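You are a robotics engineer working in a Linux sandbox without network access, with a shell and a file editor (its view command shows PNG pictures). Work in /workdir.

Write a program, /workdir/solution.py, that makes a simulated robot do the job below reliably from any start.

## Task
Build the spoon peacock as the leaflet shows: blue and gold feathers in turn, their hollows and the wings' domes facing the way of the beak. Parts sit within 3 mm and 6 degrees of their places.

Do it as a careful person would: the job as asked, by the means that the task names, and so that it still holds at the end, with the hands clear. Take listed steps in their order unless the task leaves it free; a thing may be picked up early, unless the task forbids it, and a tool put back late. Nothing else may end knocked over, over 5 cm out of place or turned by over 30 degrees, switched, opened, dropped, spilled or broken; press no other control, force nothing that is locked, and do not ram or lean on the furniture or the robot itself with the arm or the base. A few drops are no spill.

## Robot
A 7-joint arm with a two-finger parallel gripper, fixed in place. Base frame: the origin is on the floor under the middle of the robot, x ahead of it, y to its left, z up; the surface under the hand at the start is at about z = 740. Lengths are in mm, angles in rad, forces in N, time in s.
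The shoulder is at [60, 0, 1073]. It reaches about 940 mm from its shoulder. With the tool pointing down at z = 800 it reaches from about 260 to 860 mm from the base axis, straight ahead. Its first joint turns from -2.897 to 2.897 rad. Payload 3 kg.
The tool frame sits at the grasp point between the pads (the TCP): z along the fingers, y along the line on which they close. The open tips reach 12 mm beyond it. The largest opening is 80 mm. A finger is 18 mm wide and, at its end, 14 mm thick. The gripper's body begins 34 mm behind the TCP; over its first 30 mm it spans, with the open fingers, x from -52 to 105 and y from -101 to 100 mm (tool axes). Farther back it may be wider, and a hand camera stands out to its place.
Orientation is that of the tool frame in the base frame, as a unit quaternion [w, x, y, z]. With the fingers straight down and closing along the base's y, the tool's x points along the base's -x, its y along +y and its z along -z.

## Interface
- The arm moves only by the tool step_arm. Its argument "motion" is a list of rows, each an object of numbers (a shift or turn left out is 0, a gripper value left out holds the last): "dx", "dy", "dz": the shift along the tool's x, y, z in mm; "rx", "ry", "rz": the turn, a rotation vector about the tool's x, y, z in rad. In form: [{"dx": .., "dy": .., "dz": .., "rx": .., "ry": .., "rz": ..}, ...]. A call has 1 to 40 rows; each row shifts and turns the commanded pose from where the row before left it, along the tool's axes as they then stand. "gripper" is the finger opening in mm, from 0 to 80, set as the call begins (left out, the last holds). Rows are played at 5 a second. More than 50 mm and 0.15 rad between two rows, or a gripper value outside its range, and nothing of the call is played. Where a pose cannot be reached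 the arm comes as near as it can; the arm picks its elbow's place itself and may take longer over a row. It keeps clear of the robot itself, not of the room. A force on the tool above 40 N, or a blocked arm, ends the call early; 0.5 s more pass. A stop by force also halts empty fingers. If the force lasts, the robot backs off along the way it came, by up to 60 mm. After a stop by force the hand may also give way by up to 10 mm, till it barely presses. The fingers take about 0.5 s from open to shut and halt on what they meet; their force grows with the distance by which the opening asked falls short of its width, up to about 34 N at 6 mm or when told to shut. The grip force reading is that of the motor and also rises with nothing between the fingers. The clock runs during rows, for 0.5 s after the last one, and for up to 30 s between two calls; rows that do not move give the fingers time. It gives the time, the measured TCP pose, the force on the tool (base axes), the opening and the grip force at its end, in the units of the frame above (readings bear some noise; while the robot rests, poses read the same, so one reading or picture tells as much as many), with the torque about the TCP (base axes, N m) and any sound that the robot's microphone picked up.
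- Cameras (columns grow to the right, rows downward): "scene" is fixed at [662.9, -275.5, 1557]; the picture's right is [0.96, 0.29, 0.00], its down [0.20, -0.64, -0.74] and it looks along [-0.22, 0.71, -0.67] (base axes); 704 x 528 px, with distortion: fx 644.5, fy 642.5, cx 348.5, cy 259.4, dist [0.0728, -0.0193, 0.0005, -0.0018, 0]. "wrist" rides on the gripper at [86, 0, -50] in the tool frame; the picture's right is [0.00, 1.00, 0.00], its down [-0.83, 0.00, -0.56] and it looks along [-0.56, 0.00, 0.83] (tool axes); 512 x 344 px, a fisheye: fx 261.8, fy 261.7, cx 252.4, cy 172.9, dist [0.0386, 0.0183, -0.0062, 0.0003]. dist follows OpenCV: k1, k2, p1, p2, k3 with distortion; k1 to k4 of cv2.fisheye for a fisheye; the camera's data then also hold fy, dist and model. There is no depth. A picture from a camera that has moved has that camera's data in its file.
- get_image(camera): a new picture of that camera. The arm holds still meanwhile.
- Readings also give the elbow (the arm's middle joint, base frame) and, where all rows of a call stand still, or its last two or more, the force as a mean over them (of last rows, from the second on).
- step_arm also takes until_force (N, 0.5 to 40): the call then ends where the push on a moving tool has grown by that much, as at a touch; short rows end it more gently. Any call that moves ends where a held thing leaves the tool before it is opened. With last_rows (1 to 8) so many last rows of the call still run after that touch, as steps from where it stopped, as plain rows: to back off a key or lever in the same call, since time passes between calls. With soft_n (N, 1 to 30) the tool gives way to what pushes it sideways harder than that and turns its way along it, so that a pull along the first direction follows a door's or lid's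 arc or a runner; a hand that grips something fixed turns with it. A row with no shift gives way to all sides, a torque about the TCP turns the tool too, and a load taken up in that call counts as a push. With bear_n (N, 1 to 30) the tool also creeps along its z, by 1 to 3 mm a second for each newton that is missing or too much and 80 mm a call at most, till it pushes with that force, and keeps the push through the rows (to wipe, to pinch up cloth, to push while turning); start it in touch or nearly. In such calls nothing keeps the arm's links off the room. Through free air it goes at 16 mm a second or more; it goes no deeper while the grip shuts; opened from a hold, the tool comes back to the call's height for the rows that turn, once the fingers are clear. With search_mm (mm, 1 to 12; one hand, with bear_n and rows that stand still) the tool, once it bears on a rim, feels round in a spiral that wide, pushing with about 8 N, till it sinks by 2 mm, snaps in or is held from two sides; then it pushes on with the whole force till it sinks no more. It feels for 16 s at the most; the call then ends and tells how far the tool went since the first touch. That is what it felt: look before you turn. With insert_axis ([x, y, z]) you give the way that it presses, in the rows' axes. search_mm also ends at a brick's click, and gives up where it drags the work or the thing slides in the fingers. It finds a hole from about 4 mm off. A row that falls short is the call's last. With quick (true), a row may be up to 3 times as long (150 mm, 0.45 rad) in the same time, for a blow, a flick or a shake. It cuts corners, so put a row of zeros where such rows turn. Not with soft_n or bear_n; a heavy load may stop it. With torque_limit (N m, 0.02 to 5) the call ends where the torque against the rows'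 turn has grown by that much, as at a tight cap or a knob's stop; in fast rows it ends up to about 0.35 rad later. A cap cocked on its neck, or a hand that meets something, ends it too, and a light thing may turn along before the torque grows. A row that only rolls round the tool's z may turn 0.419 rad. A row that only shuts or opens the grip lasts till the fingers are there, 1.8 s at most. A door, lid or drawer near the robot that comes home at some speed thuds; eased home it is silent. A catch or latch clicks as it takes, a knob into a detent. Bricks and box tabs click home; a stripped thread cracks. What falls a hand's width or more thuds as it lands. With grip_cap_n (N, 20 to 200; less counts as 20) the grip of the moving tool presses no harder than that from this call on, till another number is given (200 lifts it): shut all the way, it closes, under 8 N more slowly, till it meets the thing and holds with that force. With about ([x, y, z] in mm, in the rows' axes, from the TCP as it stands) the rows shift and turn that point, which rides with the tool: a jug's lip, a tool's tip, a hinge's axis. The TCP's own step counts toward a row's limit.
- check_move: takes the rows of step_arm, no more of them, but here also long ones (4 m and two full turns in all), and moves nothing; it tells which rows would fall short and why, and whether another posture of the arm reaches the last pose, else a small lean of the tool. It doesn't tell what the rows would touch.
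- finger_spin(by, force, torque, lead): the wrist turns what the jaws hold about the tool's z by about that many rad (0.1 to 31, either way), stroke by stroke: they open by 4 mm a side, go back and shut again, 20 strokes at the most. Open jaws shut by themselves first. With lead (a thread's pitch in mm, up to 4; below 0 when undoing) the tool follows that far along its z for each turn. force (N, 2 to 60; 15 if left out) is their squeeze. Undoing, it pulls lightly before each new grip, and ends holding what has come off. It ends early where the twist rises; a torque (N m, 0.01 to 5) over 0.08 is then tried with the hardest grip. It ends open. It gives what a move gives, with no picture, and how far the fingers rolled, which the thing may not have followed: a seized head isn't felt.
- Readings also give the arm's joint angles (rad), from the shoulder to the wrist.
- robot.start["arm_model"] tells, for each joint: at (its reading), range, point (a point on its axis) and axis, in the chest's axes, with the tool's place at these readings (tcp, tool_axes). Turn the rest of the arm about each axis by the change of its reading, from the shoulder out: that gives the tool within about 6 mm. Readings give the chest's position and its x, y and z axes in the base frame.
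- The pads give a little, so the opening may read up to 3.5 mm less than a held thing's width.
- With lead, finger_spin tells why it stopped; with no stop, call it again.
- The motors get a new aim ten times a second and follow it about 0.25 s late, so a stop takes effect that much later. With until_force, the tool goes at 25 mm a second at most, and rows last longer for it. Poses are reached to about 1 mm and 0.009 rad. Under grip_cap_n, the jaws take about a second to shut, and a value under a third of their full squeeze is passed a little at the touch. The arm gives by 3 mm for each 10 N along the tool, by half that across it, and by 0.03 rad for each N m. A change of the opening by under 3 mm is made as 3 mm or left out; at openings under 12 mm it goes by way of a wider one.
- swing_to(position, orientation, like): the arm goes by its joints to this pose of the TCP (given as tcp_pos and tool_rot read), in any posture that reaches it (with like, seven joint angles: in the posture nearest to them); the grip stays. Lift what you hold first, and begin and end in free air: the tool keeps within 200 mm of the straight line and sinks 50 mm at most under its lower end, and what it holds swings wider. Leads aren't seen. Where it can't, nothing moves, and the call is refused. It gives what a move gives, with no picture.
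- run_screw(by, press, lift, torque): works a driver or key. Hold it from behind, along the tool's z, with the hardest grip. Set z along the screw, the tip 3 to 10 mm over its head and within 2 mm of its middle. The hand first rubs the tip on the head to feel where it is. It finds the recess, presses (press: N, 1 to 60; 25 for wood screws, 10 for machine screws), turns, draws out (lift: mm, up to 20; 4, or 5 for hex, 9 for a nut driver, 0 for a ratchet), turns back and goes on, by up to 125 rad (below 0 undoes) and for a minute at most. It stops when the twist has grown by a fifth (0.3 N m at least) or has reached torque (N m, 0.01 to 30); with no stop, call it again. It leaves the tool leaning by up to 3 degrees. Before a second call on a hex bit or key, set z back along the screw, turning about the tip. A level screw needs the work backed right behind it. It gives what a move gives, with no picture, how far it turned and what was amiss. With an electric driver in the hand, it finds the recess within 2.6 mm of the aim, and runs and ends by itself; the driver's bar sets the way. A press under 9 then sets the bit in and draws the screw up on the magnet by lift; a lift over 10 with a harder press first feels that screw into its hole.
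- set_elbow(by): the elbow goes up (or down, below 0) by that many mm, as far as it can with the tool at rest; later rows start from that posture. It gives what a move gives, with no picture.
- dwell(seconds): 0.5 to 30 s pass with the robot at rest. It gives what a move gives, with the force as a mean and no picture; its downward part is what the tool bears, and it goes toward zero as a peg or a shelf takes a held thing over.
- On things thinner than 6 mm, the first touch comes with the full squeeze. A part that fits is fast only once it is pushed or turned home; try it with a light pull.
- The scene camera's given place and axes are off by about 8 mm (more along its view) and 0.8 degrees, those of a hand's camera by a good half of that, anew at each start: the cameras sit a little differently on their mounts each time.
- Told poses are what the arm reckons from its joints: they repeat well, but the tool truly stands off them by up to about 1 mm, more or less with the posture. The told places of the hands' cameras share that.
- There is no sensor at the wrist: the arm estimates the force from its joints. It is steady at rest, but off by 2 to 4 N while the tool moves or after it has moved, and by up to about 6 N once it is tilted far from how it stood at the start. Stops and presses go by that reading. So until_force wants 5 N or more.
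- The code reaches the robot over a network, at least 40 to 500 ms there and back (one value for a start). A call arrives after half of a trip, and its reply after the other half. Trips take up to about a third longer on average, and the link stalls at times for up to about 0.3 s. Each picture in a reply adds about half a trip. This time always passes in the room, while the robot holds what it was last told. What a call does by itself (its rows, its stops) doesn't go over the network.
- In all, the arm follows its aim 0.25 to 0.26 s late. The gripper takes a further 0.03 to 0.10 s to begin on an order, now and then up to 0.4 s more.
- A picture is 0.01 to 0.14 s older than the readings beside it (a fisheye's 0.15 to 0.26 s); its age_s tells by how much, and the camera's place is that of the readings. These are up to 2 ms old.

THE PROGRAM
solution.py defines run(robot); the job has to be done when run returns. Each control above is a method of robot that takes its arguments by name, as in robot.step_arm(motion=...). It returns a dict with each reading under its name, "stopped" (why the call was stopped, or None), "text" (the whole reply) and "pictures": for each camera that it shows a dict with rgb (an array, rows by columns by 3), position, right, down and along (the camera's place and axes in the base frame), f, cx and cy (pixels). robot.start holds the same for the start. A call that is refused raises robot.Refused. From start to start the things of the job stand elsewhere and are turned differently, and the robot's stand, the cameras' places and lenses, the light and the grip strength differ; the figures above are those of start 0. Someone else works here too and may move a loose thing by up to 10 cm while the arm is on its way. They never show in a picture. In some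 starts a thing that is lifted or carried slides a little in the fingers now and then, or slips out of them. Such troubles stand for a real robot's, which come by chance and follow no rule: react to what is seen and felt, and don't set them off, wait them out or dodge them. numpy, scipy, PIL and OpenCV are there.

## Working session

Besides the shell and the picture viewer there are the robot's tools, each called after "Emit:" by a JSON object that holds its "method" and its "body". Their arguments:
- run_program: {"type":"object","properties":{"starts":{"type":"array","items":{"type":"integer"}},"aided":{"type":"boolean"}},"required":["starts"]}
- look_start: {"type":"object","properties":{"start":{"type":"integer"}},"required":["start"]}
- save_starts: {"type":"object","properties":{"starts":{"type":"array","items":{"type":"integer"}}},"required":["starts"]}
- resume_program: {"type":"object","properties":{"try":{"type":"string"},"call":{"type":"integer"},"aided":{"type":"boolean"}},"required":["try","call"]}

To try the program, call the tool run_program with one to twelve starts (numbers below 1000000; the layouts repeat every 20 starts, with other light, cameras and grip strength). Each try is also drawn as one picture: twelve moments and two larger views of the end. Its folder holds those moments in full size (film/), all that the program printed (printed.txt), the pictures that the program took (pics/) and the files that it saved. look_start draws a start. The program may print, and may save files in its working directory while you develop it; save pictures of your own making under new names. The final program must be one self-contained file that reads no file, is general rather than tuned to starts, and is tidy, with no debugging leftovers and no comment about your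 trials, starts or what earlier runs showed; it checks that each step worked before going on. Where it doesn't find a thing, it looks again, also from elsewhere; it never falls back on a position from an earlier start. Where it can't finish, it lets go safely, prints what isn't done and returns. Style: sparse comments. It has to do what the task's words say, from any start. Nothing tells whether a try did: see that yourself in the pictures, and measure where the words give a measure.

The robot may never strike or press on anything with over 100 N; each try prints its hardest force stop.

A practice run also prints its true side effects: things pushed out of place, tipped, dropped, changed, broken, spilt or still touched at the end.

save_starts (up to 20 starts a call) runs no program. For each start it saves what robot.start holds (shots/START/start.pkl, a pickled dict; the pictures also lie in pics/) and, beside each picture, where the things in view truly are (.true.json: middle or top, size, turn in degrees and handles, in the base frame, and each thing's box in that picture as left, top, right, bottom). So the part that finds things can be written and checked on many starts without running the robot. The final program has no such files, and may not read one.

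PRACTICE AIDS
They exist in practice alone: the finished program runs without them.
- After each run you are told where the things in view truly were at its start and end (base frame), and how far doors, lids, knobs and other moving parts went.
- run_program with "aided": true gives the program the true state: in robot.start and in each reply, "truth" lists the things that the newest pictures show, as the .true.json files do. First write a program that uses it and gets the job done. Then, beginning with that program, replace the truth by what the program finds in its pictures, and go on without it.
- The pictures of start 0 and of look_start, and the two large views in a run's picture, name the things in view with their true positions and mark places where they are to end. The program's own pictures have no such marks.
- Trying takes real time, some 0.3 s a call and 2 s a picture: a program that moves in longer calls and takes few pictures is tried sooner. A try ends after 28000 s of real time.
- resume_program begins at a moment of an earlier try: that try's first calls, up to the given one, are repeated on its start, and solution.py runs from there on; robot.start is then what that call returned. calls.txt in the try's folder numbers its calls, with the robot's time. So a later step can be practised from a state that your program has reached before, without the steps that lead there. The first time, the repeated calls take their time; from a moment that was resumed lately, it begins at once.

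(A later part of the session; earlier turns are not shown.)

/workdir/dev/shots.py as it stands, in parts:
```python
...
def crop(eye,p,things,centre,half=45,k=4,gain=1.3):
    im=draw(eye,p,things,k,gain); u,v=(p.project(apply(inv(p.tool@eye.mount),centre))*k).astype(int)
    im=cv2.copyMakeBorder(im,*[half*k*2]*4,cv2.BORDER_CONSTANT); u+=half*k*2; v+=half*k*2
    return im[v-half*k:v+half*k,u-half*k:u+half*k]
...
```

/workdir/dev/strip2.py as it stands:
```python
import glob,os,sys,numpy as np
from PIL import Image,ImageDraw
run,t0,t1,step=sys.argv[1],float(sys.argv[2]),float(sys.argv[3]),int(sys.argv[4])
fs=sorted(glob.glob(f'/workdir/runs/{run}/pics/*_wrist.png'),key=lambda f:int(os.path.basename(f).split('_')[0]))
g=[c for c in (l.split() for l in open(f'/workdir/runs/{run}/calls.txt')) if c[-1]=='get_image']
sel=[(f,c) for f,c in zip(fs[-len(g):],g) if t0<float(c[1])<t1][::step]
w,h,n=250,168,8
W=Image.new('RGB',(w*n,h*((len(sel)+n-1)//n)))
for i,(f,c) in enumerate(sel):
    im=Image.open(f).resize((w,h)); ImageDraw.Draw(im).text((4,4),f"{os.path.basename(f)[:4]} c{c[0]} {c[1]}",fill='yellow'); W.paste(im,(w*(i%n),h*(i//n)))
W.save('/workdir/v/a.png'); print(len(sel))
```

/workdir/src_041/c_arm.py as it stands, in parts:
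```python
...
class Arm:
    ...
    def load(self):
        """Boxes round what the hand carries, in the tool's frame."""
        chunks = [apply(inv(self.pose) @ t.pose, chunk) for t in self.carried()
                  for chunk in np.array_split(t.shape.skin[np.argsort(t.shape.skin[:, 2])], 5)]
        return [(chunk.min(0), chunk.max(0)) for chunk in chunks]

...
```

Emit:
{"method": "run_program", "body": {"starts": [520,521,522,523,524,525,526,527,528,529,530,531]}}

```text
start 520: the program ran to its end; ended at 917 s after 540 calls; force stops 0; side effects: none; picture: runs/042_start520/film.png
truly, at the start (base frame, mm): peacock plinth middle [395.0, 388.0, 780.0], turned -53.0 degrees; tail fan middle [695.0, 269.0, 803.0], turned -45.0 degrees; blue feather middle [201.0, 720.0, 812.0], turned -41.0 degrees; gold feather middle [167.0, 643.0, 812.0], turned -41.0 degrees; blue feather middle [239.0, 687.0, 812.0], turned -41.0 degrees; gold feather middle [205.0, 610.0, 812.0], turned -41.0 degrees; blue feather middle [276.0, 654.0, 812.0], turned -41.0 degrees; gold feather middle [243.0, 577.0, 812.0], turned -41.0 degrees; blue feather middle [314.0, 621.0, 812.0], turned -41.0 degrees; leg tube middle [631.0, 242.0, 777.0], turned -45.0 degrees; leg tube middle [666.0, 206.0, 777.0], turned -45.0 degrees; peacock body middle [604.0, 334.0, 795.0], turned -45.0 degrees; wing middle [507.0, 253.0, 785.0], turned -45.0 degrees; wing middle [546.0, 214.0, 785.0], turned -45.0 degrees; peacock neck middle [812.0, 304.0, 747.0], turned 104.0 degrees; crest middle [584.0, 181.0, 769.0], turned -45.0 degrees
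truly, at the end (base frame, mm): peacock plinth middle [376.0, 430.0, 780.0], turned -65.0 degrees; tail fan middle [411.0, 446.0, 821.0], turned -65.0 degrees; blue feather middle [378.0, 524.0, 866.0], turned -65.0 degrees; gold feather middle [387.0, 504.0, 889.0], turned -65.0 degrees; blue feather middle [448.0, 370.0, 864.0], turned -65.0 degrees; gold feather middle [439.0, 390.0, 888.0], turned -65.0 degrees; blue feather middle [399.0, 479.0, 904.0], turned -65.0 degrees; gold feather middle [417.0, 446.0, 910.0], turned -65.0 degrees; blue feather middle [428.0, 415.0, 904.0], turned -65.0 degrees; leg tube middle [367.0, 412.0, 785.0], turned -65.0 degrees; peacock body middle [361.0, 423.0, 837.0], turned -65.0 degrees; wing middle [346.0, 468.0, 880.0], turned -67.0 degrees; wing middle [386.0, 382.0, 880.0], turned -63.0 degrees; peacock neck middle [327.0, 407.0, 904.0], turned -65.0 degrees; crest middle [330.0, 408.0, 969.0], turned -65.0 degrees
the gold feather seems to have slid in the fingers
The peacock is built.

start 521: the program ran to its end; ended at 1048 s after 534 calls; force stops 0; side effects: none; picture: runs/042_start521/film.png
truly, at the start (base frame, mm): peacock plinth middle [571.0, -95.0, 780.0], turned 28.0 degrees; tail fan middle [598.0, -374.0, 803.0], turned -88.0 degrees; blue feather middle [498.0, 217.0, 812.0], turned -60.0 degrees; gold feather middle [441.0, 155.0, 812.0], turned -60.0 degrees; blue feather middle [523.0, 174.0, 812.0], turned -60.0 degrees; gold feather middle [466.0, 112.0, 812.0], turned -60.0 degrees; blue feather middle [548.0, 131.0, 812.0], turned -60.0 degrees; gold feather middle [492.0, 69.0, 812.0], turned -60.0 degrees; blue feather middle [573.0, 87.0, 812.0], turned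 -60.0 degrees; leg tube middle [533.0, -351.0, 777.0], turned -88.0 degrees; leg tube middle [534.0, -401.0, 777.0], turned -88.0 degrees; peacock body middle [575.0, -264.0, 795.0], turned -88.0 degrees; wing middle [449.0, -258.0, 785.0], turned -88.0 degrees; wing middle [451.0, -313.0, 785.0], turned -88.0 degrees; peacock neck middle [361.0, -124.0, 747.0], turned 123.0 degrees; crest middle [457.0, -363.0, 769.0], turned -88.0 degrees
truly, at the end (base frame, mm): peacock plinth middle [572.0, -96.0, 780.0], turned -75.0 degrees; tail fan middle [609.0, -87.0, 821.0], turned -75.0 degrees; blue feather middle [590.0, -4.0, 866.0], turned -75.0 degrees; gold feather middle [596.0, -26.0, 889.0], turned -75.0 degrees; blue feather middle [633.0, -168.0, 864.0], turned -75.0 degrees; gold feather middle [628.0, -147.0, 888.0], turned -75.0 degrees; blue feather middle [603.0, -53.0, 904.0], turned -75.0 degrees; gold feather middle [613.0, -86.0, 910.0], turned -75.0 degrees; blue feather middle [621.0, -120.0, 904.0], turned -75.0 degrees; leg tube middle [553.0, -88.0, 785.0], turned -74.0 degrees; peacock body middle [556.0, -100.0, 837.0], turned -75.0 degrees; wing middle [549.0, -53.0, 880.0], turned -77.0 degrees; wing middle [573.0, -145.0, 880.0], turned -73.0 degrees; peacock neck middle [519.0, -110.0, 904.0], turned -75.0 degrees; crest middle [523.0, -109.0, 969.0], turned -75.0 degrees; feather block middle [496.0, 129.0, 750.0], turned -60.0 degrees
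The peacock is built.

start 522: the program ran to its end; ended at 894 s after 521 calls; force stops 0; side effects: none; picture: runs/042_start522/film.png
truly, at the start (base frame, mm): peacock plinth middle [586.0, 64.0, 780.0], turned -98.0 degrees; tail fan middle [568.0, -289.0, 803.0], turned -104.0 degrees; blue feather middle [661.0, 331.0, 812.0], turned -105.0 degrees; gold feather middle [577.0, 327.0, 812.0], turned -105.0 degrees; blue feather middle [648.0, 283.0, 812.0], turned -105.0 degrees; gold feather middle [564.0, 279.0, 812.0], turned -105.0 degrees; blue feather middle [636.0, 235.0, 812.0], turned -105.0 degrees; gold feather middle [552.0, 231.0, 812.0], turned -105.0 degrees; blue feather middle [623.0, 186.0, 812.0], turned -105.0 degrees; leg tube middle [511.0, -248.0, 777.0], turned -104.0 degrees; leg tube middle [499.0, -297.0, 777.0], turned -104.0 degrees; peacock body middle [576.0, -177.0, 795.0], turned -104.0 degrees; wing middle [457.0, -136.0, 785.0], turned -104.0 degrees; wing middle [443.0, -190.0, 785.0], turned -104.0 degrees; peacock neck middle [353.0, 14.0, 747.0], turned -83.0 degrees; crest middle [435.0, -239.0, 769.0], turned -104.0 degrees
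truly, at the end (base frame, mm): peacock plinth middle [588.0, 44.0, 780.0], turned -61.0 degrees; tail fan middle [621.0, 62.0, 821.0], turned -61.0 degrees; blue feather middle [583.0, 137.0, 866.0], turned -61.0 degrees; gold feather middle [594.0, 118.0, 889.0], turned -61.0 degrees; blue feather middle [665.0, -11.0, 864.0], turned -61.0 degrees; gold feather middle [653.0, 7.0, 888.0], turned -61.0 degrees; blue feather middle [607.0, 93.0, 904.0], turned -61.0 degrees; gold feather middle [626.0, 63.0, 910.0], turned -61.0 degrees; blue feather middle [640.0, 31.0, 904.0], turned -61.0 degrees; leg tube middle [568.0, 47.0, 785.0], turned -59.0 degrees; peacock body middle [573.0, 36.0, 837.0], turned -61.0 degrees; wing middle [555.0, 80.0, 880.0], turned -64.0 degrees; wing middle [601.0, -3.0, 880.0], turned -59.0 degrees; peacock neck middle [540.0, 18.0, 904.0], turned -61.0 degrees; crest middle [542.0, 18.0, 969.0], turned -61.0 degrees
no clear way was found
The peacock is built.

start 523: the program ran to its end; ended at 945 s after 555 calls; force stops 0; side effects: none; picture: runs/042_start523/film.png
truly, at the start (base frame, mm): peacock plinth middle [539.0, 323.0, 780.0], turned 156.0 degrees; tail fan middle [776.0, 90.0, 803.0], turned -48.0 degrees; blue feather middle [416.0, 631.0, 812.0], turned -72.0 degrees; gold feather middle [348.0, 582.0, 812.0], turned -72.0 degrees; blue feather middle [431.0, 583.0, 812.0], turned -72.0 degrees; gold feather middle [363.0, 535.0, 812.0], turned -72.0 degrees; blue feather middle [447.0, 535.0, 812.0], turned -72.0 degrees; gold feather middle [378.0, 487.0, 812.0], turned -72.0 degrees; blue feather middle [462.0, 488.0, 812.0], turned -72.0 degrees; leg tube middle [711.0, 64.0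, 777.0], turned -48.0 degrees; leg tube middle [744.0, 27.0, 777.0], turned -48.0 degrees; peacock body middle [687.0, 158.0, 795.0], turned -48.0 degrees; wing middle [587.0, 81.0, 785.0], turned -48.0 degrees; wing middle [624.0, 40.0, 785.0], turned -48.0 degrees; peacock neck middle [699.0, 308.0, 747.0], turned 174.0 degrees; crest middle [662.0, 6.0, 769.0], turned -48.0 degrees
truly, at the end (base frame, mm): peacock plinth middle [540.0, 323.0, 780.0], turned -51.0 degrees; tail fan middle [569.0, 347.0, 821.0], turned -51.0 degrees; blue feather middle [518.0, 415.0, 865.0], turned -51.0 degrees; gold feather middle [533.0, 398.0, 888.0], turned -51.0 degrees; blue feather middle [625.0, 283.0, 865.0], turned -51.0 degrees; gold feather middle [611.0, 300.0, 888.0], turned -51.0 degrees; blue feather middle [550.0, 377.0, 904.0], turned -51.0 degrees; gold feather middle [574.0, 350.0, 910.0], turned -51.0 degrees; blue feather middle [593.0, 321.0, 904.0], turned -51.0 degrees; leg tube middle [520.0, 322.0, 785.0], turned -51.0 degrees; leg tube middle [535.0, 304.0, 785.0], turned -51.0 degrees; peacock body middle [527.0, 313.0, 837.0], turned -51.0 degrees; wing middle [501.0, 353.0, 880.0], turned -53.0 degrees; wing middle [561.0, 279.0, 880.0], turned -49.0 degrees; peacock neck middle [497.0, 289.0, 904.0], turned -51.0 degrees; crest middle [499.0, 290.0, 969.0], turned -51.0 degrees
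the blue feather seems to have slid in the fingers
The peacock is built.

start 524: the program ran to its end; ended at 944 s after 549 calls; force stops 0; side effects: none; picture: runs/042_start524/film.png
truly, at the start (base frame, mm): peacock plinth middle [421.0, 546.0, 780.0], turned 17.0 degrees; tail fan middle [678.0, 270.0, 803.0], turned -51.0 degrees; blue feather middle [158.0, 559.0, 812.0], turned -32.0 degrees; gold feather middle [137.0, 478.0, 812.0], turned -32.0 degrees; blue feather middle [201.0, 533.0, 812.0], turned -32.0 degrees; gold feather middle [180.0, 452.0, 812.0], turned -32.0 degrees; blue feather middle [243.0, 507.0, 812.0], turned -32.0 degrees; gold feather middle [223.0, 426.0, 812.0], turned -32.0 degrees; blue feather middle [286.0, 481.0, 812.0], turned -32.0 degrees; leg tube middle [612.0, 248.0, 777.0], turned -51.0 degrees; leg tube middle [643.0, 209.0, 777.0], turned -51.0 degrees; peacock body middle [593.0, 342.0, 795.0], turned -51.0 degrees; wing middle [489.0, 271.0, 785.0], turned -51.0 degrees; wing middle [524.0, 228.0, 785.0], turned -51.0 degrees; peacock neck middle [336.0, 366.0, 747.0], turned -173.0 degrees; crest middle [559.0, 193.0, 769.0], turned -51.0 degrees
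truly, at the end (base frame, mm): peacock plinth middle [417.0, 550.0, 780.0], turned -28.0 degrees; tail fan middle [435.0, 584.0, 821.0], turned -29.0 degrees; blue feather middle [363.0, 628.0, 865.0], turned -29.0 degrees; gold feather middle [382.0, 617.0, 888.0], turned -29.0 degrees; blue feather middle [510.0, 545.0, 865.0], turned -29.0 degrees; gold feather middle [492.0, 556.0, 888.0], turned -29.0 degrees; blue feather middle [406.0, 604.0, 904.0], turned -29.0 degrees; gold feather middle [438.0, 589.0, 910.0], turned -29.0 degrees; blue feather middle [467.0, 569.0, 904.0], turned -29.0 degrees; leg tube middle [399.0, 542.0, 785.0], turned -1.0 degrees; leg tube middle [420.0, 530.0, 785.0], turned -28.0 degrees; peacock body middle [409.0, 535.0, 837.0], turned -28.0 degrees; wing middle [370.0, 563.0, 880.0], turned -30.0 degrees; wing middle [455.0, 519.0, 881.0], turned -26.0 degrees; peacock neck middle [392.0, 502.0, 904.0], turned -28.0 degrees; crest middle [393.0, 505.0, 969.0], turned -28.0 degrees
the tube slipped out of the fingers
the wing seems to have slid in the fingers
The peacock is built.

start 525: the program ran to its end; ended at 986 s after 527 calls; force stops 0; side effects: none; picture: runs/042_start525/film.png
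truly, at the start (base frame, mm): peacock plinth middle [583.0, -132.0, 780.0], turned 140.0 degrees; tail fan middle [587.0, -429.0, 803.0], turned -69.0 degrees; blue feather middle [517.0, 216.0, 812.0], turned -65.0 degrees; gold feather middle [455.0, 160.0, 812.0], turned -65.0 degrees; blue feather middle [538.0, 171.0, 812.0], turned -65.0 degrees; gold feather middle [476.0, 115.0, 812.0], turned -65.0 degrees; blue feather middle [559.0, 126.0, 812.0], turned -65.0 degrees; gold feather middle [497.0, 69.0, 812.0], turned -65.0 degrees; blue feather middle [580.0, 80.0, 812.0], turned -65.0 degrees; leg tube middle [518.0, -429.0, 777.0], turned -69.0 degrees; leg tube middle [535.0, -475.0, 777.0], turned -69.0 degrees; peacock body middle [529.0, -333.0, 795.0], turned -69.0 degrees; wing middle [409.0, -368.0, 785.0], turned -69.0 degrees; wing middle [428.0, -420.0, 785.0], turned -69.0 degrees; peacock neck middle [410.0, -222.0, 747.0], turned -60.0 degrees; crest middle [450.0, -465.0, 769.0], turned -69.0 degrees
truly, at the end (base frame, mm): peacock plinth middle [585.0, -132.0, 780.0], turned -111.0 degrees; tail fan middle [621.0, -146.0, 821.0], turned -111.0 degrees; blue feather middle [654.0, -67.0, 864.0], turned -111.0 degrees; gold feather middle [647.0, -87.0, 887.0], turned -111.0 degrees; blue feather middle [594.0, -225.0, 866.0], turned -111.0 degrees; gold feather middle [602.0, -204.0, 889.0], turned -111.0 degrees; blue feather middle [636.0, -113.0, 903.0], turned -111.0 degrees; gold feather middle [626.0, -142.0, 910.0], turned -111.0 degrees; blue feather middle [612.0, -178.0, 904.0], turned -111.0 degrees; leg tube middle [566.0, -138.0, 785.0], turned -111.0 degrees; peacock body middle [570.0, -126.0, 837.0], turned -111.0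 degrees; wing middle [592.0, -84.0, 880.0], turned -113.0 degrees; wing middle [558.0, -173.0, 880.0], turned -109.0 degrees; peacock neck middle [534.0, -113.0, 904.0], turned -111.0 degrees; crest middle [537.0, -115.0, 969.0], turned -108.0 degrees; feather block middle [507.0, 129.0, 750.0], turned -65.0 degrees
The peacock is built.

start 526: the program ran to its end; ended at 993 s after 508 calls; force stops 0; side effects: none; picture: runs/042_start526/film.png
truly, at the start (base frame, mm): peacock plinth middle [507.0, 480.0, 780.0], turned 86.0 degrees; tail fan middle [728.0, 308.0, 803.0], turned -22.0 degrees; blue feather middle [195.0, 538.0, 812.0], turned -39.0 degrees; gold feather middle [164.0, 460.0, 812.0], turned -39.0 degrees; blue feather middle [234.0, 506.0, 812.0], turned -39.0 degrees; gold feather middle [203.0, 428.0, 812.0], turned -39.0 degrees; blue feather middle [273.0, 475.0, 812.0], turned -39.0 degrees; gold feather middle [242.0, 397.0, 812.0], turned -39.0 degrees; blue feather middle [312.0, 443.0, 812.0], turned -39.0 degrees; leg tube middle [680.0, 257.0, 777.0], turned -22.0 degrees; leg tube middle [727.0, 239.0, 777.0], turned -22.0 degrees; peacock body middle [618.0, 330.0, 795.0], turned -22.0 degrees; wing middle [562.0, 218.0, 785.0], turned -22.0 degrees; wing middle [614.0, 197.0, 785.0], turned -22.0 degrees; peacock neck middle [388.0, 144.0, 747.0], turned 47.0 degrees; crest middle [662.0, 183.0, 769.0], turned -22.0 degrees
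truly, at the end (base frame, mm): peacock plinth middle [508.0, 480.0, 780.0], turned -55.0 degrees; tail fan middle [539.0, 503.0, 821.0], turned -55.0 degrees; blue feather middle [493.0, 573.0, 865.0], turned -55.0 degrees; gold feather middle [506.0, 556.0, 889.0], turned -55.0 degrees; blue feather middle [590.0, 435.0, 865.0], turned -55.0 degrees; gold feather middle [578.0, 453.0, 888.0], turned -55.0 degrees; blue feather middle [522.0, 533.0, 904.0], turned -55.0 degrees; gold feather middle [544.0, 505.0, 910.0], turned -55.0 degrees; blue feather middle [561.0, 475.0, 904.0], turned -55.0 degrees; leg tube middle [488.0, 481.0, 785.0], turned -54.0 degrees; leg tube middle [502.0, 461.0, 785.0], turned -55.0 degrees; peacock body middle [494.0, 471.0, 837.0], turned -55.0 degrees; wing middle [471.0, 513.0, 880.0], turned -57.0 degrees; wing middle [526.0, 435.0, 880.0], turned -52.0 degrees; peacock neck middle [464.0, 448.0, 904.0], turned -55.0 degrees; crest middle [467.0, 450.0, 969.0], turned -55.0 degrees
the blue feather seems to have slid in the fingers
The peacock is built.

start 527: the program ran to its end; ended at 1026 s after 572 calls; force stops 0; side effects: none; picture: runs/042_start527/film.png
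truly, at the start (base frame, mm): peacock plinth middle [604.0, 356.0, 780.0], turned -69.0 degrees; tail fan middle [885.0, 270.0, 803.0], turned -28.0 degrees; blue feather middle [380.0, 667.0, 812.0], turned -36.0 degrees; gold feather middle [353.0, 588.0, 812.0], turned -36.0 degrees; blue feather middle [420.0, 638.0, 812.0], turned -36.0 degrees; gold feather middle [394.0, 559.0, 812.0], turned -36.0 degrees; blue feather middle [461.0, 609.0, 812.0], turned -36.0 degrees; gold feather middle [434.0, 529.0, 812.0], turned -36.0 degrees; blue feather middle [501.0, 580.0, 812.0], turned -36.0 degrees; leg tube middle [833.0, 225.0, 777.0], turned -28.0 degrees; leg tube middle [877.0, 201.0, 777.0], turned -28.0 degrees; peacock body middle [779.0, 304.0, 795.0], turned -28.0 degrees; wing middle [711.0, 198.0, 785.0], turned -28.0 degrees; wing middle [760.0, 172.0, 785.0], turned -28.0 degrees; peacock neck middle [594.0, 186.0, 747.0], turned -129.0 degrees; crest middle [806.0, 153.0, 769.0], turned -28.0 degrees
truly, at the end (base frame, mm): peacock plinth middle [585.0, 338.0, 780.0], turned -68.0 degrees; tail fan middle [620.0, 353.0, 821.0], turned -68.0 degrees; blue feather middle [590.0, 432.0, 865.0], turned -68.0 degrees; gold feather middle [599.0, 412.0, 888.0], turned -68.0 degrees; blue feather middle [655.0, 275.0, 865.0], turned -68.0 degrees; gold feather middle [646.0, 296.0, 888.0], turned -68.0 degrees; blue feather middle [609.0, 386.0, 904.0], turned -68.0 degrees; gold feather middle [624.0, 356.0, 910.0], turned -68.0 degrees; blue feather middle [636.0, 322.0, 904.0], turned -68.0 degrees; leg tube middle [566.0, 343.0, 785.0], turned -54.0 degrees; leg tube middle [575.0, 321.0, 785.0], turned -69.0 degrees; peacock body middle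 [569.0, 332.0, 837.0], turned -68.0 degrees; wing middle [556.0, 378.0, 880.0], turned -70.0 degrees; wing middle [593.0, 290.0, 880.0], turned -65.0 degrees; peacock neck middle [535.0, 317.0, 904.0], turned -68.0 degrees; crest middle [538.0, 319.0, 969.0], turned -65.0 degrees
the gold feather did not go in
the gold feather seems to have slid in the fingers
The peacock is built.

start 528: the program ran to its end; ended at 946 s after 527 calls; force stops 0; side effects: none; picture: runs/042_start528/film.png
truly, at the start (base frame, mm): peacock plinth middle [598.0, 406.0, 780.0], turned -108.0 degrees; tail fan middle [810.0, 235.0, 803.0], turned -53.0 degrees; blue feather middle [397.0, 607.0, 812.0], turned -73.0 degrees; gold feather middle [327.0, 560.0, 812.0], turned -73.0 degrees; blue feather middle [411.0, 559.0, 812.0], turned -73.0 degrees; gold feather middle [342.0, 512.0, 812.0], turned -73.0 degrees; blue feather middle [426.0, 512.0, 812.0], turned -73.0 degrees; gold feather middle [357.0, 464.0, 812.0], turned -73.0 degrees; blue feather middle [440.0, 464.0, 812.0], turned -73.0 degrees; leg tube middle [743.0, 215.0, 777.0], turned -53.0 degrees; leg tube middle [773.0, 176.0, 777.0], turned -53.0 degrees; peacock body middle [728.0, 310.0, 795.0], turned -53.0 degrees; wing middle [622.0, 243.0, 785.0], turned -53.0 degrees; wing middle [655.0, 199.0, 785.0], turned -53.0 degrees; peacock neck middle [533.0, 100.0, 747.0], turned -72.0 degrees; crest middle [689.0, 162.0, 769.0], turned -53.0 degrees
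truly, at the end (base frame, mm): peacock plinth middle [599.0, 427.0, 780.0], turned -47.0 degrees; tail fan middle [627.0, 453.0, 821.0], turned -47.0 degrees; blue feather middle [570.0, 516.0, 865.0], turned -46.0 degrees; gold feather middle [586.0, 501.0, 889.0], turned -47.0 degrees; blue feather middle [686.0, 393.0, 865.0], turned -47.0 degrees; gold feather middle [672.0, 409.0, 888.0], turned -47.0 degrees; blue feather middle [605.0, 481.0, 904.0], turned -47.0 degrees; gold feather middle [630.0, 455.0, 910.0], turned -47.0 degrees; blue feather middle [653.0, 429.0, 904.0], turned -47.0 degrees; leg tube middle [579.0, 425.0, 785.0], turned -47.0 degrees; leg tube middle [595.0, 407.0, 785.0], turned -46.0 degrees; peacock body middle [586.0, 415.0, 837.0], turned -47.0 degrees; wing middle [558.0, 454.0, 880.0], turned -49.0 degrees; wing middle [623.0, 384.0, 880.0], turned -44.0 degrees; peacock neck middle [559.0, 389.0, 904.0], turned -47.0 degrees; crest middle [562.0, 392.0, 969.0], turned -47.0 degrees
the blue feather seems to have slid in the fingers
the plinth is not where it was
The peacock is built.

start 529: the program ran to its end; ended at 860 s after 495 calls; force stops 0; side effects: none; picture: runs/042_start529/film.png
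truly, at the start (base frame, mm): peacock plinth middle [625.0, 107.0, 780.0], turned -109.0 degrees; tail fan middle [562.0, -430.0, 803.0], turned -98.0 degrees; blue feather middle [402.0, 163.0, 812.0], turned -53.0 degrees; gold feather middle [353.0, 95.0, 812.0], turned -53.0 degrees; blue feather middle [432.0, 123.0, 812.0], turned -53.0 degrees; gold feather middle [383.0, 55.0, 812.0], turned -53.0 degrees; blue feather middle [462.0, 83.0, 812.0], turned -53.0 degrees; gold feather middle [413.0, 15.0, 812.0], turned -53.0 degrees; blue feather middle [492.0, 43.0, 812.0], turned -53.0 degrees; leg tube middle [501.0, -396.0, 777.0], turned -98.0 degrees; leg tube middle [494.0, -446.0, 777.0], turned -98.0 degrees; peacock body middle [557.0, -318.0, 795.0], turned -98.0 degrees; wing middle [434.0, -291.0, 785.0], turned -98.0 degrees; wing middle [426.0, -346.0, 785.0], turned -98.0 degrees; peacock neck middle [339.0, -436.0, 747.0], turned -145.0 degrees; crest middle [424.0, -396.0, 769.0], turned -98.0 degrees
truly, at the end (base frame, mm): peacock plinth middle [626.0, 106.0, 780.0], turned -109.0 degrees; tail fan middle [663.0, 94.0, 821.0], turned -109.0 degrees; blue feather middle [637.0, 14.0, 866.0], turned -109.0 degrees; gold feather middle [645.0, 35.0, 889.0], turned -109.0 degrees; blue feather middle [693.0, 174.0, 864.0], turned -109.0 degrees; gold feather middle [687.0, 154.0, 887.0], turned -109.0 degrees; blue feather middle [654.0, 62.0, 904.0], turned -109.0 degrees; gold feather middle [669.0, 98.0, 910.0], turned -109.0 degrees; blue feather middle [677.0, 128.0, 903.0], turned -109.0 degrees; leg tube middle [615.0, 123.0, 785.0], turned -109.0 degrees; leg tube middle [608.0, 100.0, 785.0], turned -109.0 degrees; peacock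 body middle [611.0, 112.0, 837.0], turned -109.0 degrees; wing middle [631.0, 155.0, 880.0], turned -111.0 degrees; wing middle [601.0, 65.0, 880.0], turned -107.0 degrees; peacock neck middle [575.0, 124.0, 904.0], turned -109.0 degrees; crest middle [578.0, 123.0, 969.0], turned -109.0 degrees
The peacock is built.

start 530: the program ran to its end; ended at 878 s after 514 calls; force stops 0; side effects: none; picture: runs/042_start530/film.png
truly, at the start (base frame, mm): peacock plinth middle [307.0, 387.0, 780.0], turned -109.0 degrees; tail fan middle [538.0, 209.0, 803.0], turned -46.0 degrees; blue feather middle [217.0, 711.0, 812.0], turned -52.0 degrees; gold feather middle [170.0, 642.0, 812.0], turned -52.0 degrees; blue feather middle [248.0, 672.0, 812.0], turned -52.0 degrees; gold feather middle [201.0, 603.0, 812.0], turned -52.0 degrees; blue feather middle [279.0, 633.0, 812.0], turned -52.0 degrees; gold feather middle [232.0, 563.0, 812.0], turned -52.0 degrees; blue feather middle [310.0, 593.0, 812.0], turned -52.0 degrees; leg tube middle [474.0, 181.0, 777.0], turned -46.0 degrees; leg tube middle [509.0, 145.0, 777.0], turned -46.0 degrees; peacock body middle [447.0, 273.0, 795.0], turned -46.0 degrees; wing middle [350.0, 193.0, 785.0], turned -46.0 degrees; wing middle [389.0, 153.0, 785.0], turned -46.0 degrees; peacock neck middle [716.0, 202.0, 747.0], turned 154.0 degrees; crest middle [427.0, 121.0, 769.0], turned -46.0 degrees
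truly, at the end (base frame, mm): peacock plinth middle [348.0, 428.0, 780.0], turned -47.0 degrees; tail fan middle [376.0, 454.0, 821.0], turned -47.0 degrees; blue feather middle [320.0, 517.0, 865.0], turned -48.0 degrees; gold feather middle [336.0, 502.0, 888.0], turned -47.0 degrees; blue feather middle [434.0, 392.0, 865.0], turned -47.0 degrees; gold feather middle [421.0, 410.0, 888.0], turned -47.0 degrees; blue feather middle [353.0, 480.0, 904.0], turned -47.0 degrees; gold feather middle [379.0, 456.0, 910.0], turned -47.0 degrees; blue feather middle [401.0, 429.0, 904.0], turned -47.0 degrees; peacock body middle [336.0, 416.0, 837.0], turned -47.0 degrees; wing middle [307.0, 455.0, 880.0], turned -50.0 degrees; wing middle [372.0, 385.0, 880.0], turned -45.0 degrees; peacock neck middle [308.0, 391.0, 904.0], turned -47.0 degrees; crest middle [309.0, 392.0, 969.0], turned -47.0 degrees; parts block middle [456.0, 192.0, 765.0], turned -46.0 degrees
the gold feather seems to have slid in the fingers
The peacock is built.

start 531: the program ran to its end; ended at 844 s after 513 calls; force stops 0; side effects: none; picture: runs/042_start531/film.png
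truly, at the start (base frame, mm): peacock plinth middle [484.0, 347.0, 780.0], turned -139.0 degrees; tail fan middle [635.0, 140.0, 803.0], turned -45.0 degrees; blue feather middle [337.0, 624.0, 812.0], turned -67.0 degrees; gold feather middle [273.0, 570.0, 812.0], turned -67.0 degrees; blue feather middle [356.0, 578.0, 812.0], turned -67.0 degrees; gold feather middle [293.0, 524.0, 812.0], turned -67.0 degrees; blue feather middle [376.0, 532.0, 812.0], turned -67.0 degrees; gold feather middle [312.0, 478.0, 812.0], turned -67.0 degrees; blue feather middle [396.0, 486.0, 812.0], turned -67.0 degrees; leg tube middle [571.0, 112.0, 777.0], turned -45.0 degrees; leg tube middle [606.0, 76.0, 777.0], turned -45.0 degrees; peacock body middle [543.0, 204.0, 795.0], turned -45.0 degrees; wing middle [447.0, 123.0, 785.0], turned -45.0 degrees; wing middle [486.0, 84.0, 785.0], turned -45.0 degrees; peacock neck middle [682.0, 23.0, 747.0], turned 177.0 degrees; crest middle [524.0, 51.0, 769.0], turned -45.0 degrees
truly, at the end (base frame, mm): peacock plinth middle [484.0, 347.0, 780.0], turned -62.0 degrees; tail fan middle [518.0, 365.0, 821.0], turned -63.0 degrees; blue feather middle [481.0, 442.0, 865.0], turned -63.0 degrees; gold feather middle [492.0, 423.0, 888.0], turned -62.0 degrees; blue feather middle [558.0, 291.0, 865.0], turned -63.0 degrees; gold feather middle [549.0, 310.0, 888.0], turned -63.0 degrees; blue feather middle [503.0, 397.0, 904.0], turned -63.0 degrees; gold feather middle [523.0, 367.0, 910.0], turned -63.0 degrees; blue feather middle [537.0, 336.0, 904.0], turned -63.0 degrees; leg tube middle [475.0, 329.0, 785.0], turned -64.0 degrees; peacock body middle [469.0, 340.0, 837.0], turned -62.0 degrees; wing middle [452.0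, 384.0, 880.0], turned -64.0 degrees; wing middle [496.0, 300.0, 880.0], turned -60.0 degrees; peacock neck middle [436.0, 322.0, 904.0], turned -62.0 degrees; crest middle [440.0, 323.0, 969.0], turned -62.0 degrees; parts block middle [553.0, 122.0, 765.0], turned -45.0 degrees
The peacock is built.
```

```bash
cd /workdir && cmp solution.py solution_041.py.bak && cmp solution.py runs/042_start520/solution.py && echo "solution.py is the program that ran"; ls runs/042_start520 runs/042_start520/film
cat > dev/check042.py <<'E'
import numpy as np
# true end places as told by the run: plinth (x,y,yaw), then fan, 4 blue, 3 gold, body, 2 wings, neck, crest
D={
520:((376,430,-65),[(411,446,821),(378,524,866),(448,370,864),(399,479,904),(428,415,904),(387,504,889),(439,390,888),(417,446,910),(361,423,837),(346,468,880),(386,382,880),(327,407,904),(330,408,969)]),
521:((572,-96,-75),[(609,-87,821),(590,-4,866),(633,-168,864),(603,-53,904),(621,-120,904),(596,-26,889),(628,-147,888),(613,-86,910),(556,-100,837),(549,-53,880),(573,-145,880),(519,-110,904),(523,-109,969)]),
522:((588,44,-61),[(621,62,821),(583,137,866),(665,-11,864),(607,93,904),(640,31,904),(594,118,889),(653,7,888),(626,63,910),(573,36,837),(555,80,880),(601,-3,880),(540,18,904),(542,18,969)]),
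523:((540,323,-51),[(569,347,821),(518,415,865),(625,283,865),(550,377,904),(593,321,904),(533,398,888),(611,300,888),(574,350,910),(527,313,837),(501,353,880),(561,279,880),(497,289,904),(499,290,969)]),
524:((417,550,-28.5),[(435,584,821),(363,628,865),(510,545,865),(406,604,904),(467,569,904),(382,617,888),(492,556,888),(438,589,910),(409,535,837),(370,563,880),(455,519,881),(392,502,904),(393,505,969)]),
525:((585,-132,-111),[(621,-146,821),(654,-67,864),(594,-225,866),(636,-113,903),(612,-178,904),(647,-87,887),(602,-204,889),(626,-142,910),(570,-126,837),(592,-84,880),(558,-173,880),(534,-113,904),(537,-115,969)]),
526:((508,480,-55),[(539,503,821),(493,573,865),(590,435,865),(522,533,904),(561,475,904),(506,556,889),(578,453,888),(544,505,910),(494,471,837),(471,513,880),(526,435,880),(464,448,904),(467,450,969)]),
527:((585,338,-68),[(620,353,821),(590,432,865),(655,275,865),(609,386,904),(636,322,904),(599,412,888),(646,296,888),(624,356,910),(569,332,837),(556,378,880),(593,290,880),(535,317,904),(538,319,969)]),
528:((599,427,-47),[(627,453,821),(570,516,865),(686,393,865),(605,481,904),(653,429,904),(586,501,889),(672,409,888),(630,455,910),(586,415,837),(558,454,880),(623,384,880),(559,389,904),(562,392,969)]),
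529:((626,106,-109),[(663,94,821),(693,174,864),(637,14,866),(677,128,903),(654,62,904),(687,154,887),(645,35,889),(669,98,910),(611,112,837),(631,155,880),(601,65,880),(575,124,904),(578,123,969)]),
530:((348,428,-47),[(376,454,821),(320,517,865),(434,392,865),(353,480,904),(401,429,904),(336,502,888),(421,410,888),(379,456,910),(336,416,837),(307,455,880),(372,385,880),(308,391,904),(309,392,969)]),
531:((484,347,-62.5),[(518,365,821),(481,442,865),(558,291,865),(503,397,904),(537,336,904),(492,423,888),(549,310,888),(523,367,910),(469,340,837),(452,384,880),(496,300,880),(436,322,904),(440,323,969)]),
}
names='fan blueL blueR blueL2 blueR2 goldL goldR goldM body wingL wingR neck crest'.split(); A=[]
for n,((x,y,a),P) in D.items():
    c,s=np.cos(np.radians(a)),np.sin(np.radians(a)); P=np.array(P,float)-(x,y,740)
    A.append(P@np.array([[c,-s,0],[s,c,0],[0,0,1]]))
A=np.array(A); M=np.median(A,0)
for k,n in enumerate(names): print(f'{n:7s} median {M[k].round(1)}  largest spread {np.linalg.norm(A[:,k]-M[k],axis=1).max():.1f}')
E
python dev/check042.py
python - <<'E'
from PIL import Image
im=Image.open('/workdir/runs/042_start530/film.png'); print(im.size)
E
```

```text
solution.py is the program that ran
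runs/042_start520:
calls.txt
film
film.png
pics
printed.txt
solution.py

runs/042_start520/film:
00_0s.png
01_22s.png
02_72s.png
03_115s.png
04_163s.png
05_204s.png
06_288s.png
07_360s.png
08_503s.png
09_632s.png
10_834s.png
11_917s.png
fan     median [-0.1 38.3 81. ]  largest spread 1.0
blueL   median [-84.8  41.1 125. ]  largest spread 1.7
blueR   median [ 84.4  40.4 125. ]  largest spread 2.1
blueL2  median [-35.4  41.1 164. ]  largest spread 2.2
blueR2  median [ 34.9  40.8 164. ]  largest spread 2.4
goldL   median [-62.9  41.7 148. ]  largest spread 2.6
goldR   median [ 62.9  41.  148. ]  largest spread 2.3
goldM   median [  0.3  43.1 170. ]  largest spread 6.8
body    median [ -0.3 -16.6  97. ]  largest spread 1.1
wingL   median [-47.7 -11.3 140. ]  largest spread 0.8
wingR   median [ 47.5 -11.1 140. ]  largest spread 2.4
neck    median [ 1.00e-01 -5.44e+01  1.64e+02]  largest spread 0.9
crest   median [  0.4 -50.9 229. ]  largest spread 2.2
(1280, 1000)
```

View /workdir/runs/042_start530/film.png

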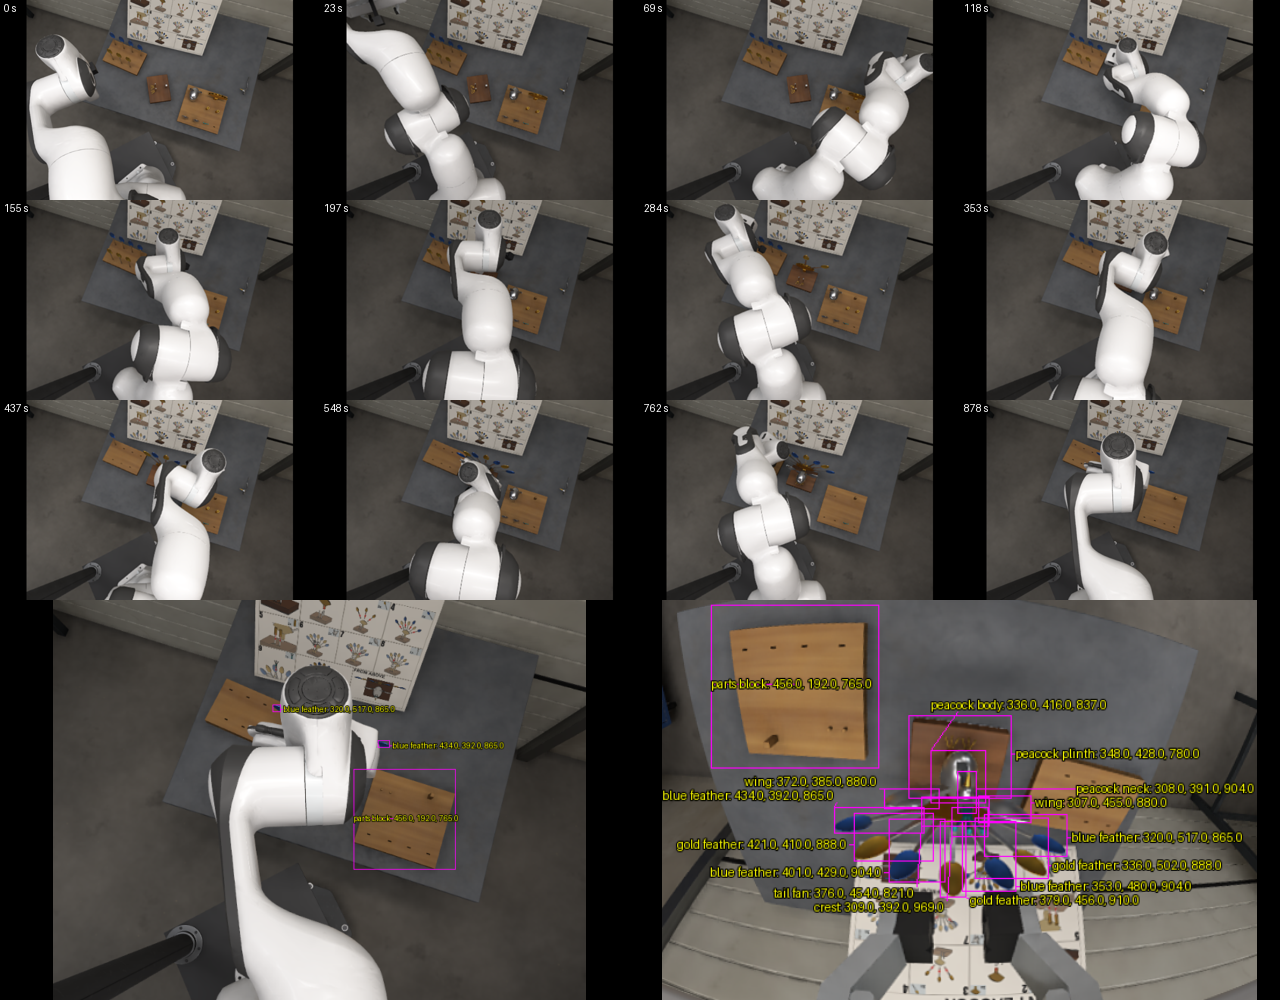

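```bash
cd /workdir && cat >> dev/check042.py <<'E'
print('start  middle feather x   fan tilt   lean in the fan plane (deg, about +-0.8 from rounding)')
for n,a in zip(D,A):
    tilt=np.degrees(np.arctan2((a[1,2]-a[2,2])+(a[5,2]-a[6,2]),169+126))
    x=a[7,0]; own=np.degrees((x-a[0,0]-np.radians(tilt)*89)/58)
    print(n,f'{x:6.1f} {tilt:6.1f}   in its slot {own:5.1f}   against the plinth {own+tilt:5.1f}')
for k,ang in ((1,-54),(2,54),(3,-18),(4,18),(5,-36),(6,36)):
    nominal=np.array([102*np.sin(np.radians(ang)),68+102*np.cos(np.radians(ang))])
    off=np.linalg.norm(A[:,k][:,[0,2]]-nominal,axis=1); print(names[k],'sag at its middle, mm: median %.1f max %.1f'%(np.median(off),off.max()))
import json,glob,os
from PIL import Image,ImageDraw
W=Image.new('RGB',(6*320,4*260))
for i,(n,((x,y,a),P)) in enumerate(D.items()):
    c,s=np.cos(np.radians(a)),np.sin(np.radians(a)); fs=sorted(glob.glob(f'runs/042_start{n}/pics/*_wrist.json'),key=lambda f:int(os.path.basename(f).split('_')[0]))
    t=np.array([x+c*12+s*16,y+s*12-c*16,785]); best=None
    for f in fs:
        d=json.load(open(f)); v=t-np.array(d['position']); al=v@np.array(d['along'])
        if 160<al<340 and np.linalg.norm(v-al*np.array(d['along']))<7: best=f
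    if best:
        im=Image.open(best[:-4]+'png').crop((172,108,332,238)).rotate(180).resize((320,260),Image.LANCZOS); ImageDraw.Draw(im).text((4,4),str(n),fill='yellow'); W.paste(im,(320*(i%6),260*(i//6)))
    im=Image.open(fs[-2][:-4]+'png').crop((72,25,432,318)).rotate(180).resize((320,260),Image.LANCZOS); ImageDraw.Draw(im).text((4,4),str(n),fill='yellow'); W.paste(im,(320*(i%6),520+260*(i//6)))
W.save('v/a.png')
E
python dev/check042.py | tail -20
```

```text
crest   median [  0.4 -50.9 229. ]  largest spread 2.2
start  middle feather x   fan tilt   lean in the fan plane (deg, about +-0.8 from rounding)
520    2.8    0.6   in its slot   1.6   against the plinth   2.2
521    1.0    0.6   in its slot  -0.8   against the plinth  -0.2
522    1.8    0.6   in its slot   0.6   against the plinth   1.2
523    0.4    0.0   in its slot   0.8   against the plinth   0.8
524   -0.2    0.0   in its slot   0.2   against the plinth   0.2
525   -5.4   -0.8   in its slot  -4.3   against the plinth  -5.0
526    0.2    0.2   in its slot   0.9   against the plinth   1.1
527   -2.1    0.0   in its slot  -1.3   against the plinth  -1.3
528    0.7    0.2   in its slot   0.3   against the plinth   0.5
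529   -6.4   -0.8   in its slot  -4.5   against the plinth  -5.3
530    0.7    0.0   in its slot   0.6   against the plinth   0.6
531    0.3    0.0   in its slot   0.5   against the plinth   0.5
blueL sag at its middle, mm: median 3.7 max 5.3
blueR sag at its middle, mm: median 3.5 max 4.9
blueL2 sag at its middle, mm: median 4.0 max 6.2
blueR2 sag at its middle, mm: median 3.5 max 5.2
goldL sag at its middle, mm: median 3.7 max 6.4
goldR sag at its middle, mm: median 3.8 max 4.7
```

View /workdir/v/a.png

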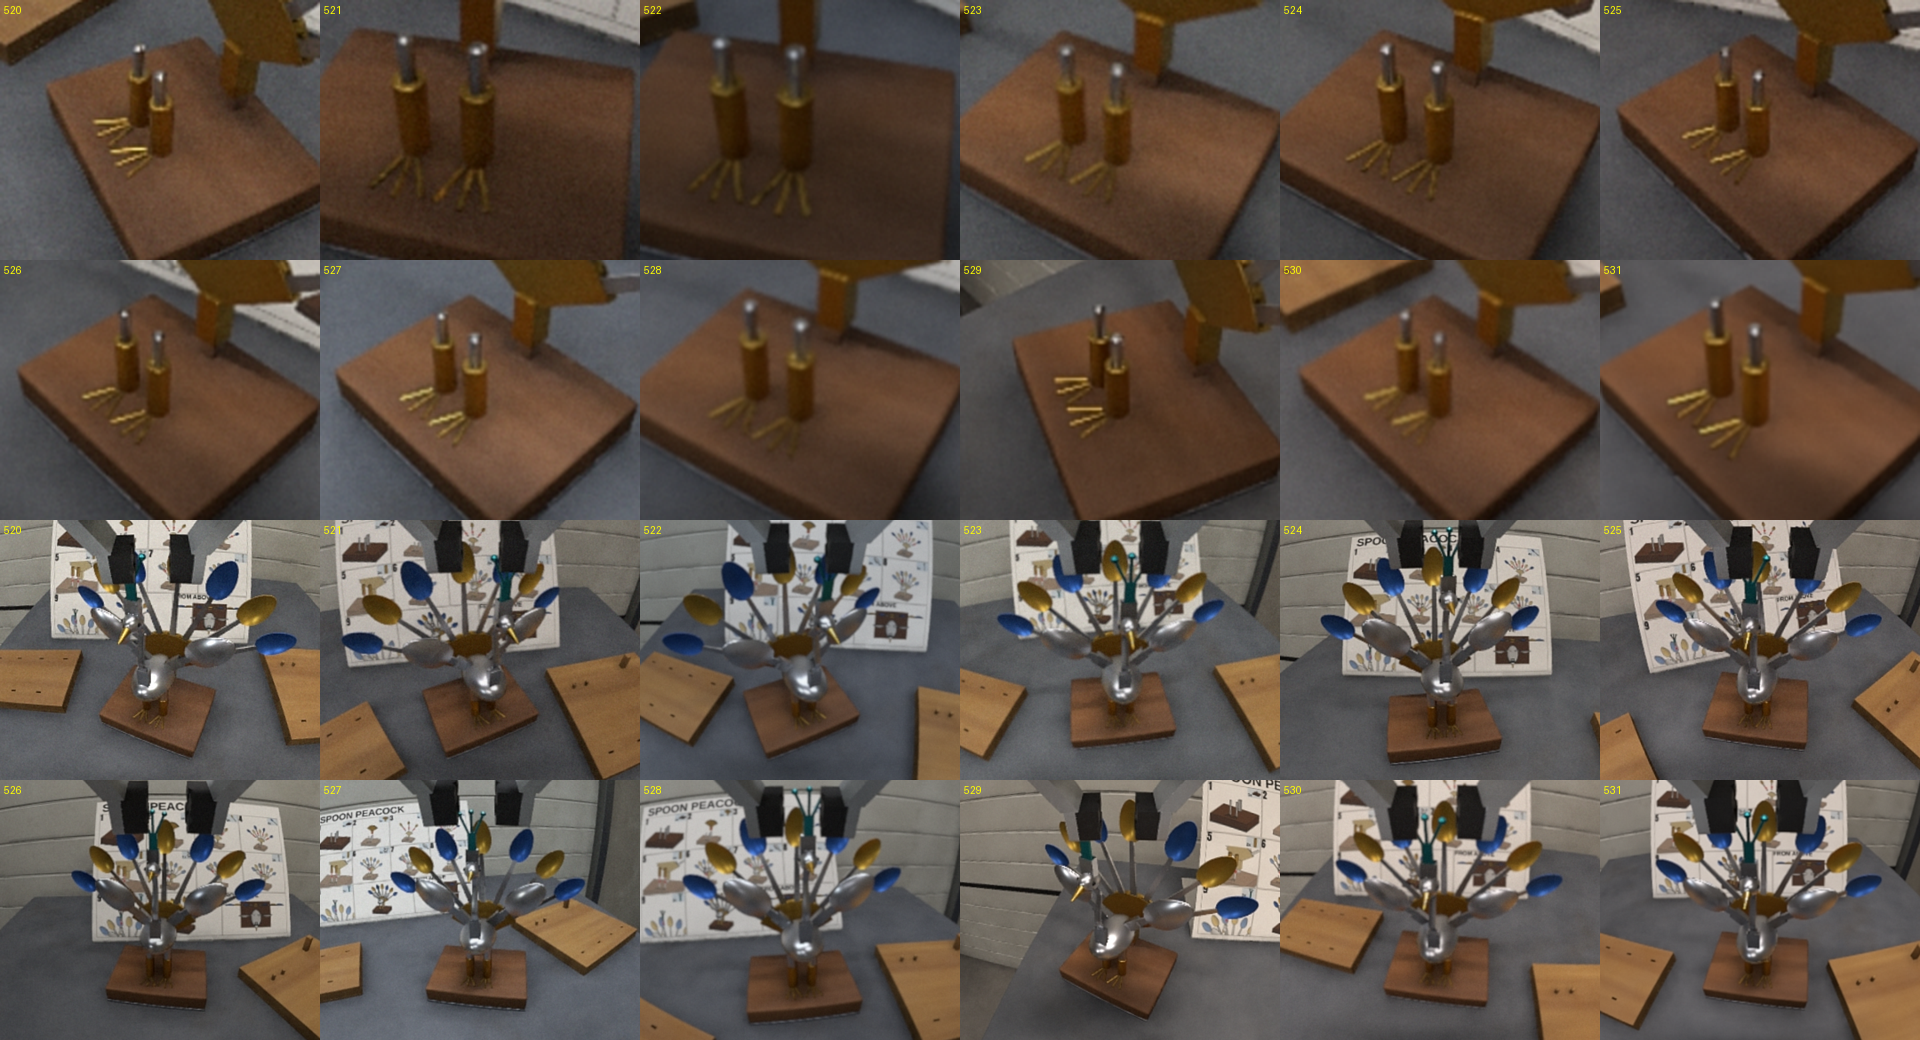

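```bash
cd /workdir && grep -n "^import\|^from" solution.py; echo "--- comments"; grep -n "#" solution.py | cut -c1-170; echo "--- prints / files"; grep -n "print(\|open(\|pickle\|imwrite\|truth\|sleep" solution.py | cut -c1-150; head -12 solution.py
python - <<'E'
import json,glob,os,numpy as np
d='runs/042_start528'
fs=sorted(glob.glob(d+'/pics/*_wrist.json'),key=lambda f:int(os.path.basename(f).split('_')[0]))
g=[c for c in (l.split() for l in open(d+'/calls.txt')) if c[-1]=='get_image']
high=[float(c[1]) for f,c in zip(fs[-len(g):],g) if json.load(open(f))['position'][2]>1140]
print('high looks at',high)
t=next(t for t in high if t>120)
os.system(f'python dev/strip2.py 042_start528 {t-40} {t+60} 1')
E
```

```text
6:import itertools
7:from collections import Counter
8:from contextlib import suppress
10:import cv2
11:import numpy as np
12:from numpy.linalg import inv
13:from scipy.spatial import ConvexHull, cKDTree
14:from scipy.spatial.transform import Rotation
--- comments
39:# ---------------------------------------------------------------- geometry
114:# ---------------------------------------------------------------- shapes
184:        self.lengths = self.lengths * np.where(at_tip, 4, 1)  # The tip of a tang counts more.
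281:# ---------------------------------------------------------------- arm
625:# ---------------------------------------------------------------- eye
834:# ---------------------------------------------------------------- finding things on the table
980:# ---------------------------------------------------------------- the kit
984:# How parts lie when they do not stand in a place.
991:# The merit from which a match is beyond doubt, where it is not 0.8.
994:# Where lying parts can be pinched: the point, the closing line, the width and how far the fingers may pass the point.
1006:# Coloured spots of the parts, and the channels by which their colour is told.
1011:# How far beside its place a part is aimed, try after try. What goes over a pin feels all around in each try.
1090:        if self.kind == "tube":  # Either end can be its top, and any side its front.
1144:# ---------------------------------------------------------------- the job
1182:    # ------------------------------------------------------------ looking
1259:        aligned = -0.3 if thing is self.plinth else 0.5  # The plinth can swing round in the fingers.
1465:    # ------------------------------------------------------------ planning
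1592:                pose = pose @ shift(*np.sign(pose[2, :2].round(2)) * (9, 13), -12)  # Their lowest corner is on the spot.
1762:    # ------------------------------------------------------------ handling
1783:        grip.cost += 3  # Should this fail, another grip is preferred.
1822:        part.unsure = arm.width > 20 and self.fit_held(picture, part, 2) > 2.2  # A bowl can swing about its rim.
1860:        roll = 6 if self.arm.width > 20 else 0.9  # A bowl that is held by its rim can roll.
1904:        # The print moves from picture to picture and the part does not, so the brightest of them wipes the print out.
2018:    # ------------------------------------------------------------ the steps
--- prints / files
2091:            print(slip)
2097:            print(trouble)
2132:        print("Not in place: " + ", ".join(missing) if missing else "The peacock is built.")
2140:        print("a call was refused:", refusal)
"""Builds the spoon peacock.

Lengths are in mm and angles in degrees, except for joint angles and rotation vectors.
Poses are 4x4 matrices. In the frame of every part, z is up and the beak's way is -y.
"""
import itertools
from collections import Counter
from contextlib import suppress

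import cv2
import numpy as np
from numpy.linalg import inv
18
high looks at [5.8, 8.7, 11.4, 14.0, 16.5, 19.5, 23.3, 833.3, 836.7, 840.1, 843.3, 848.4, 852.2, 857.0]
```

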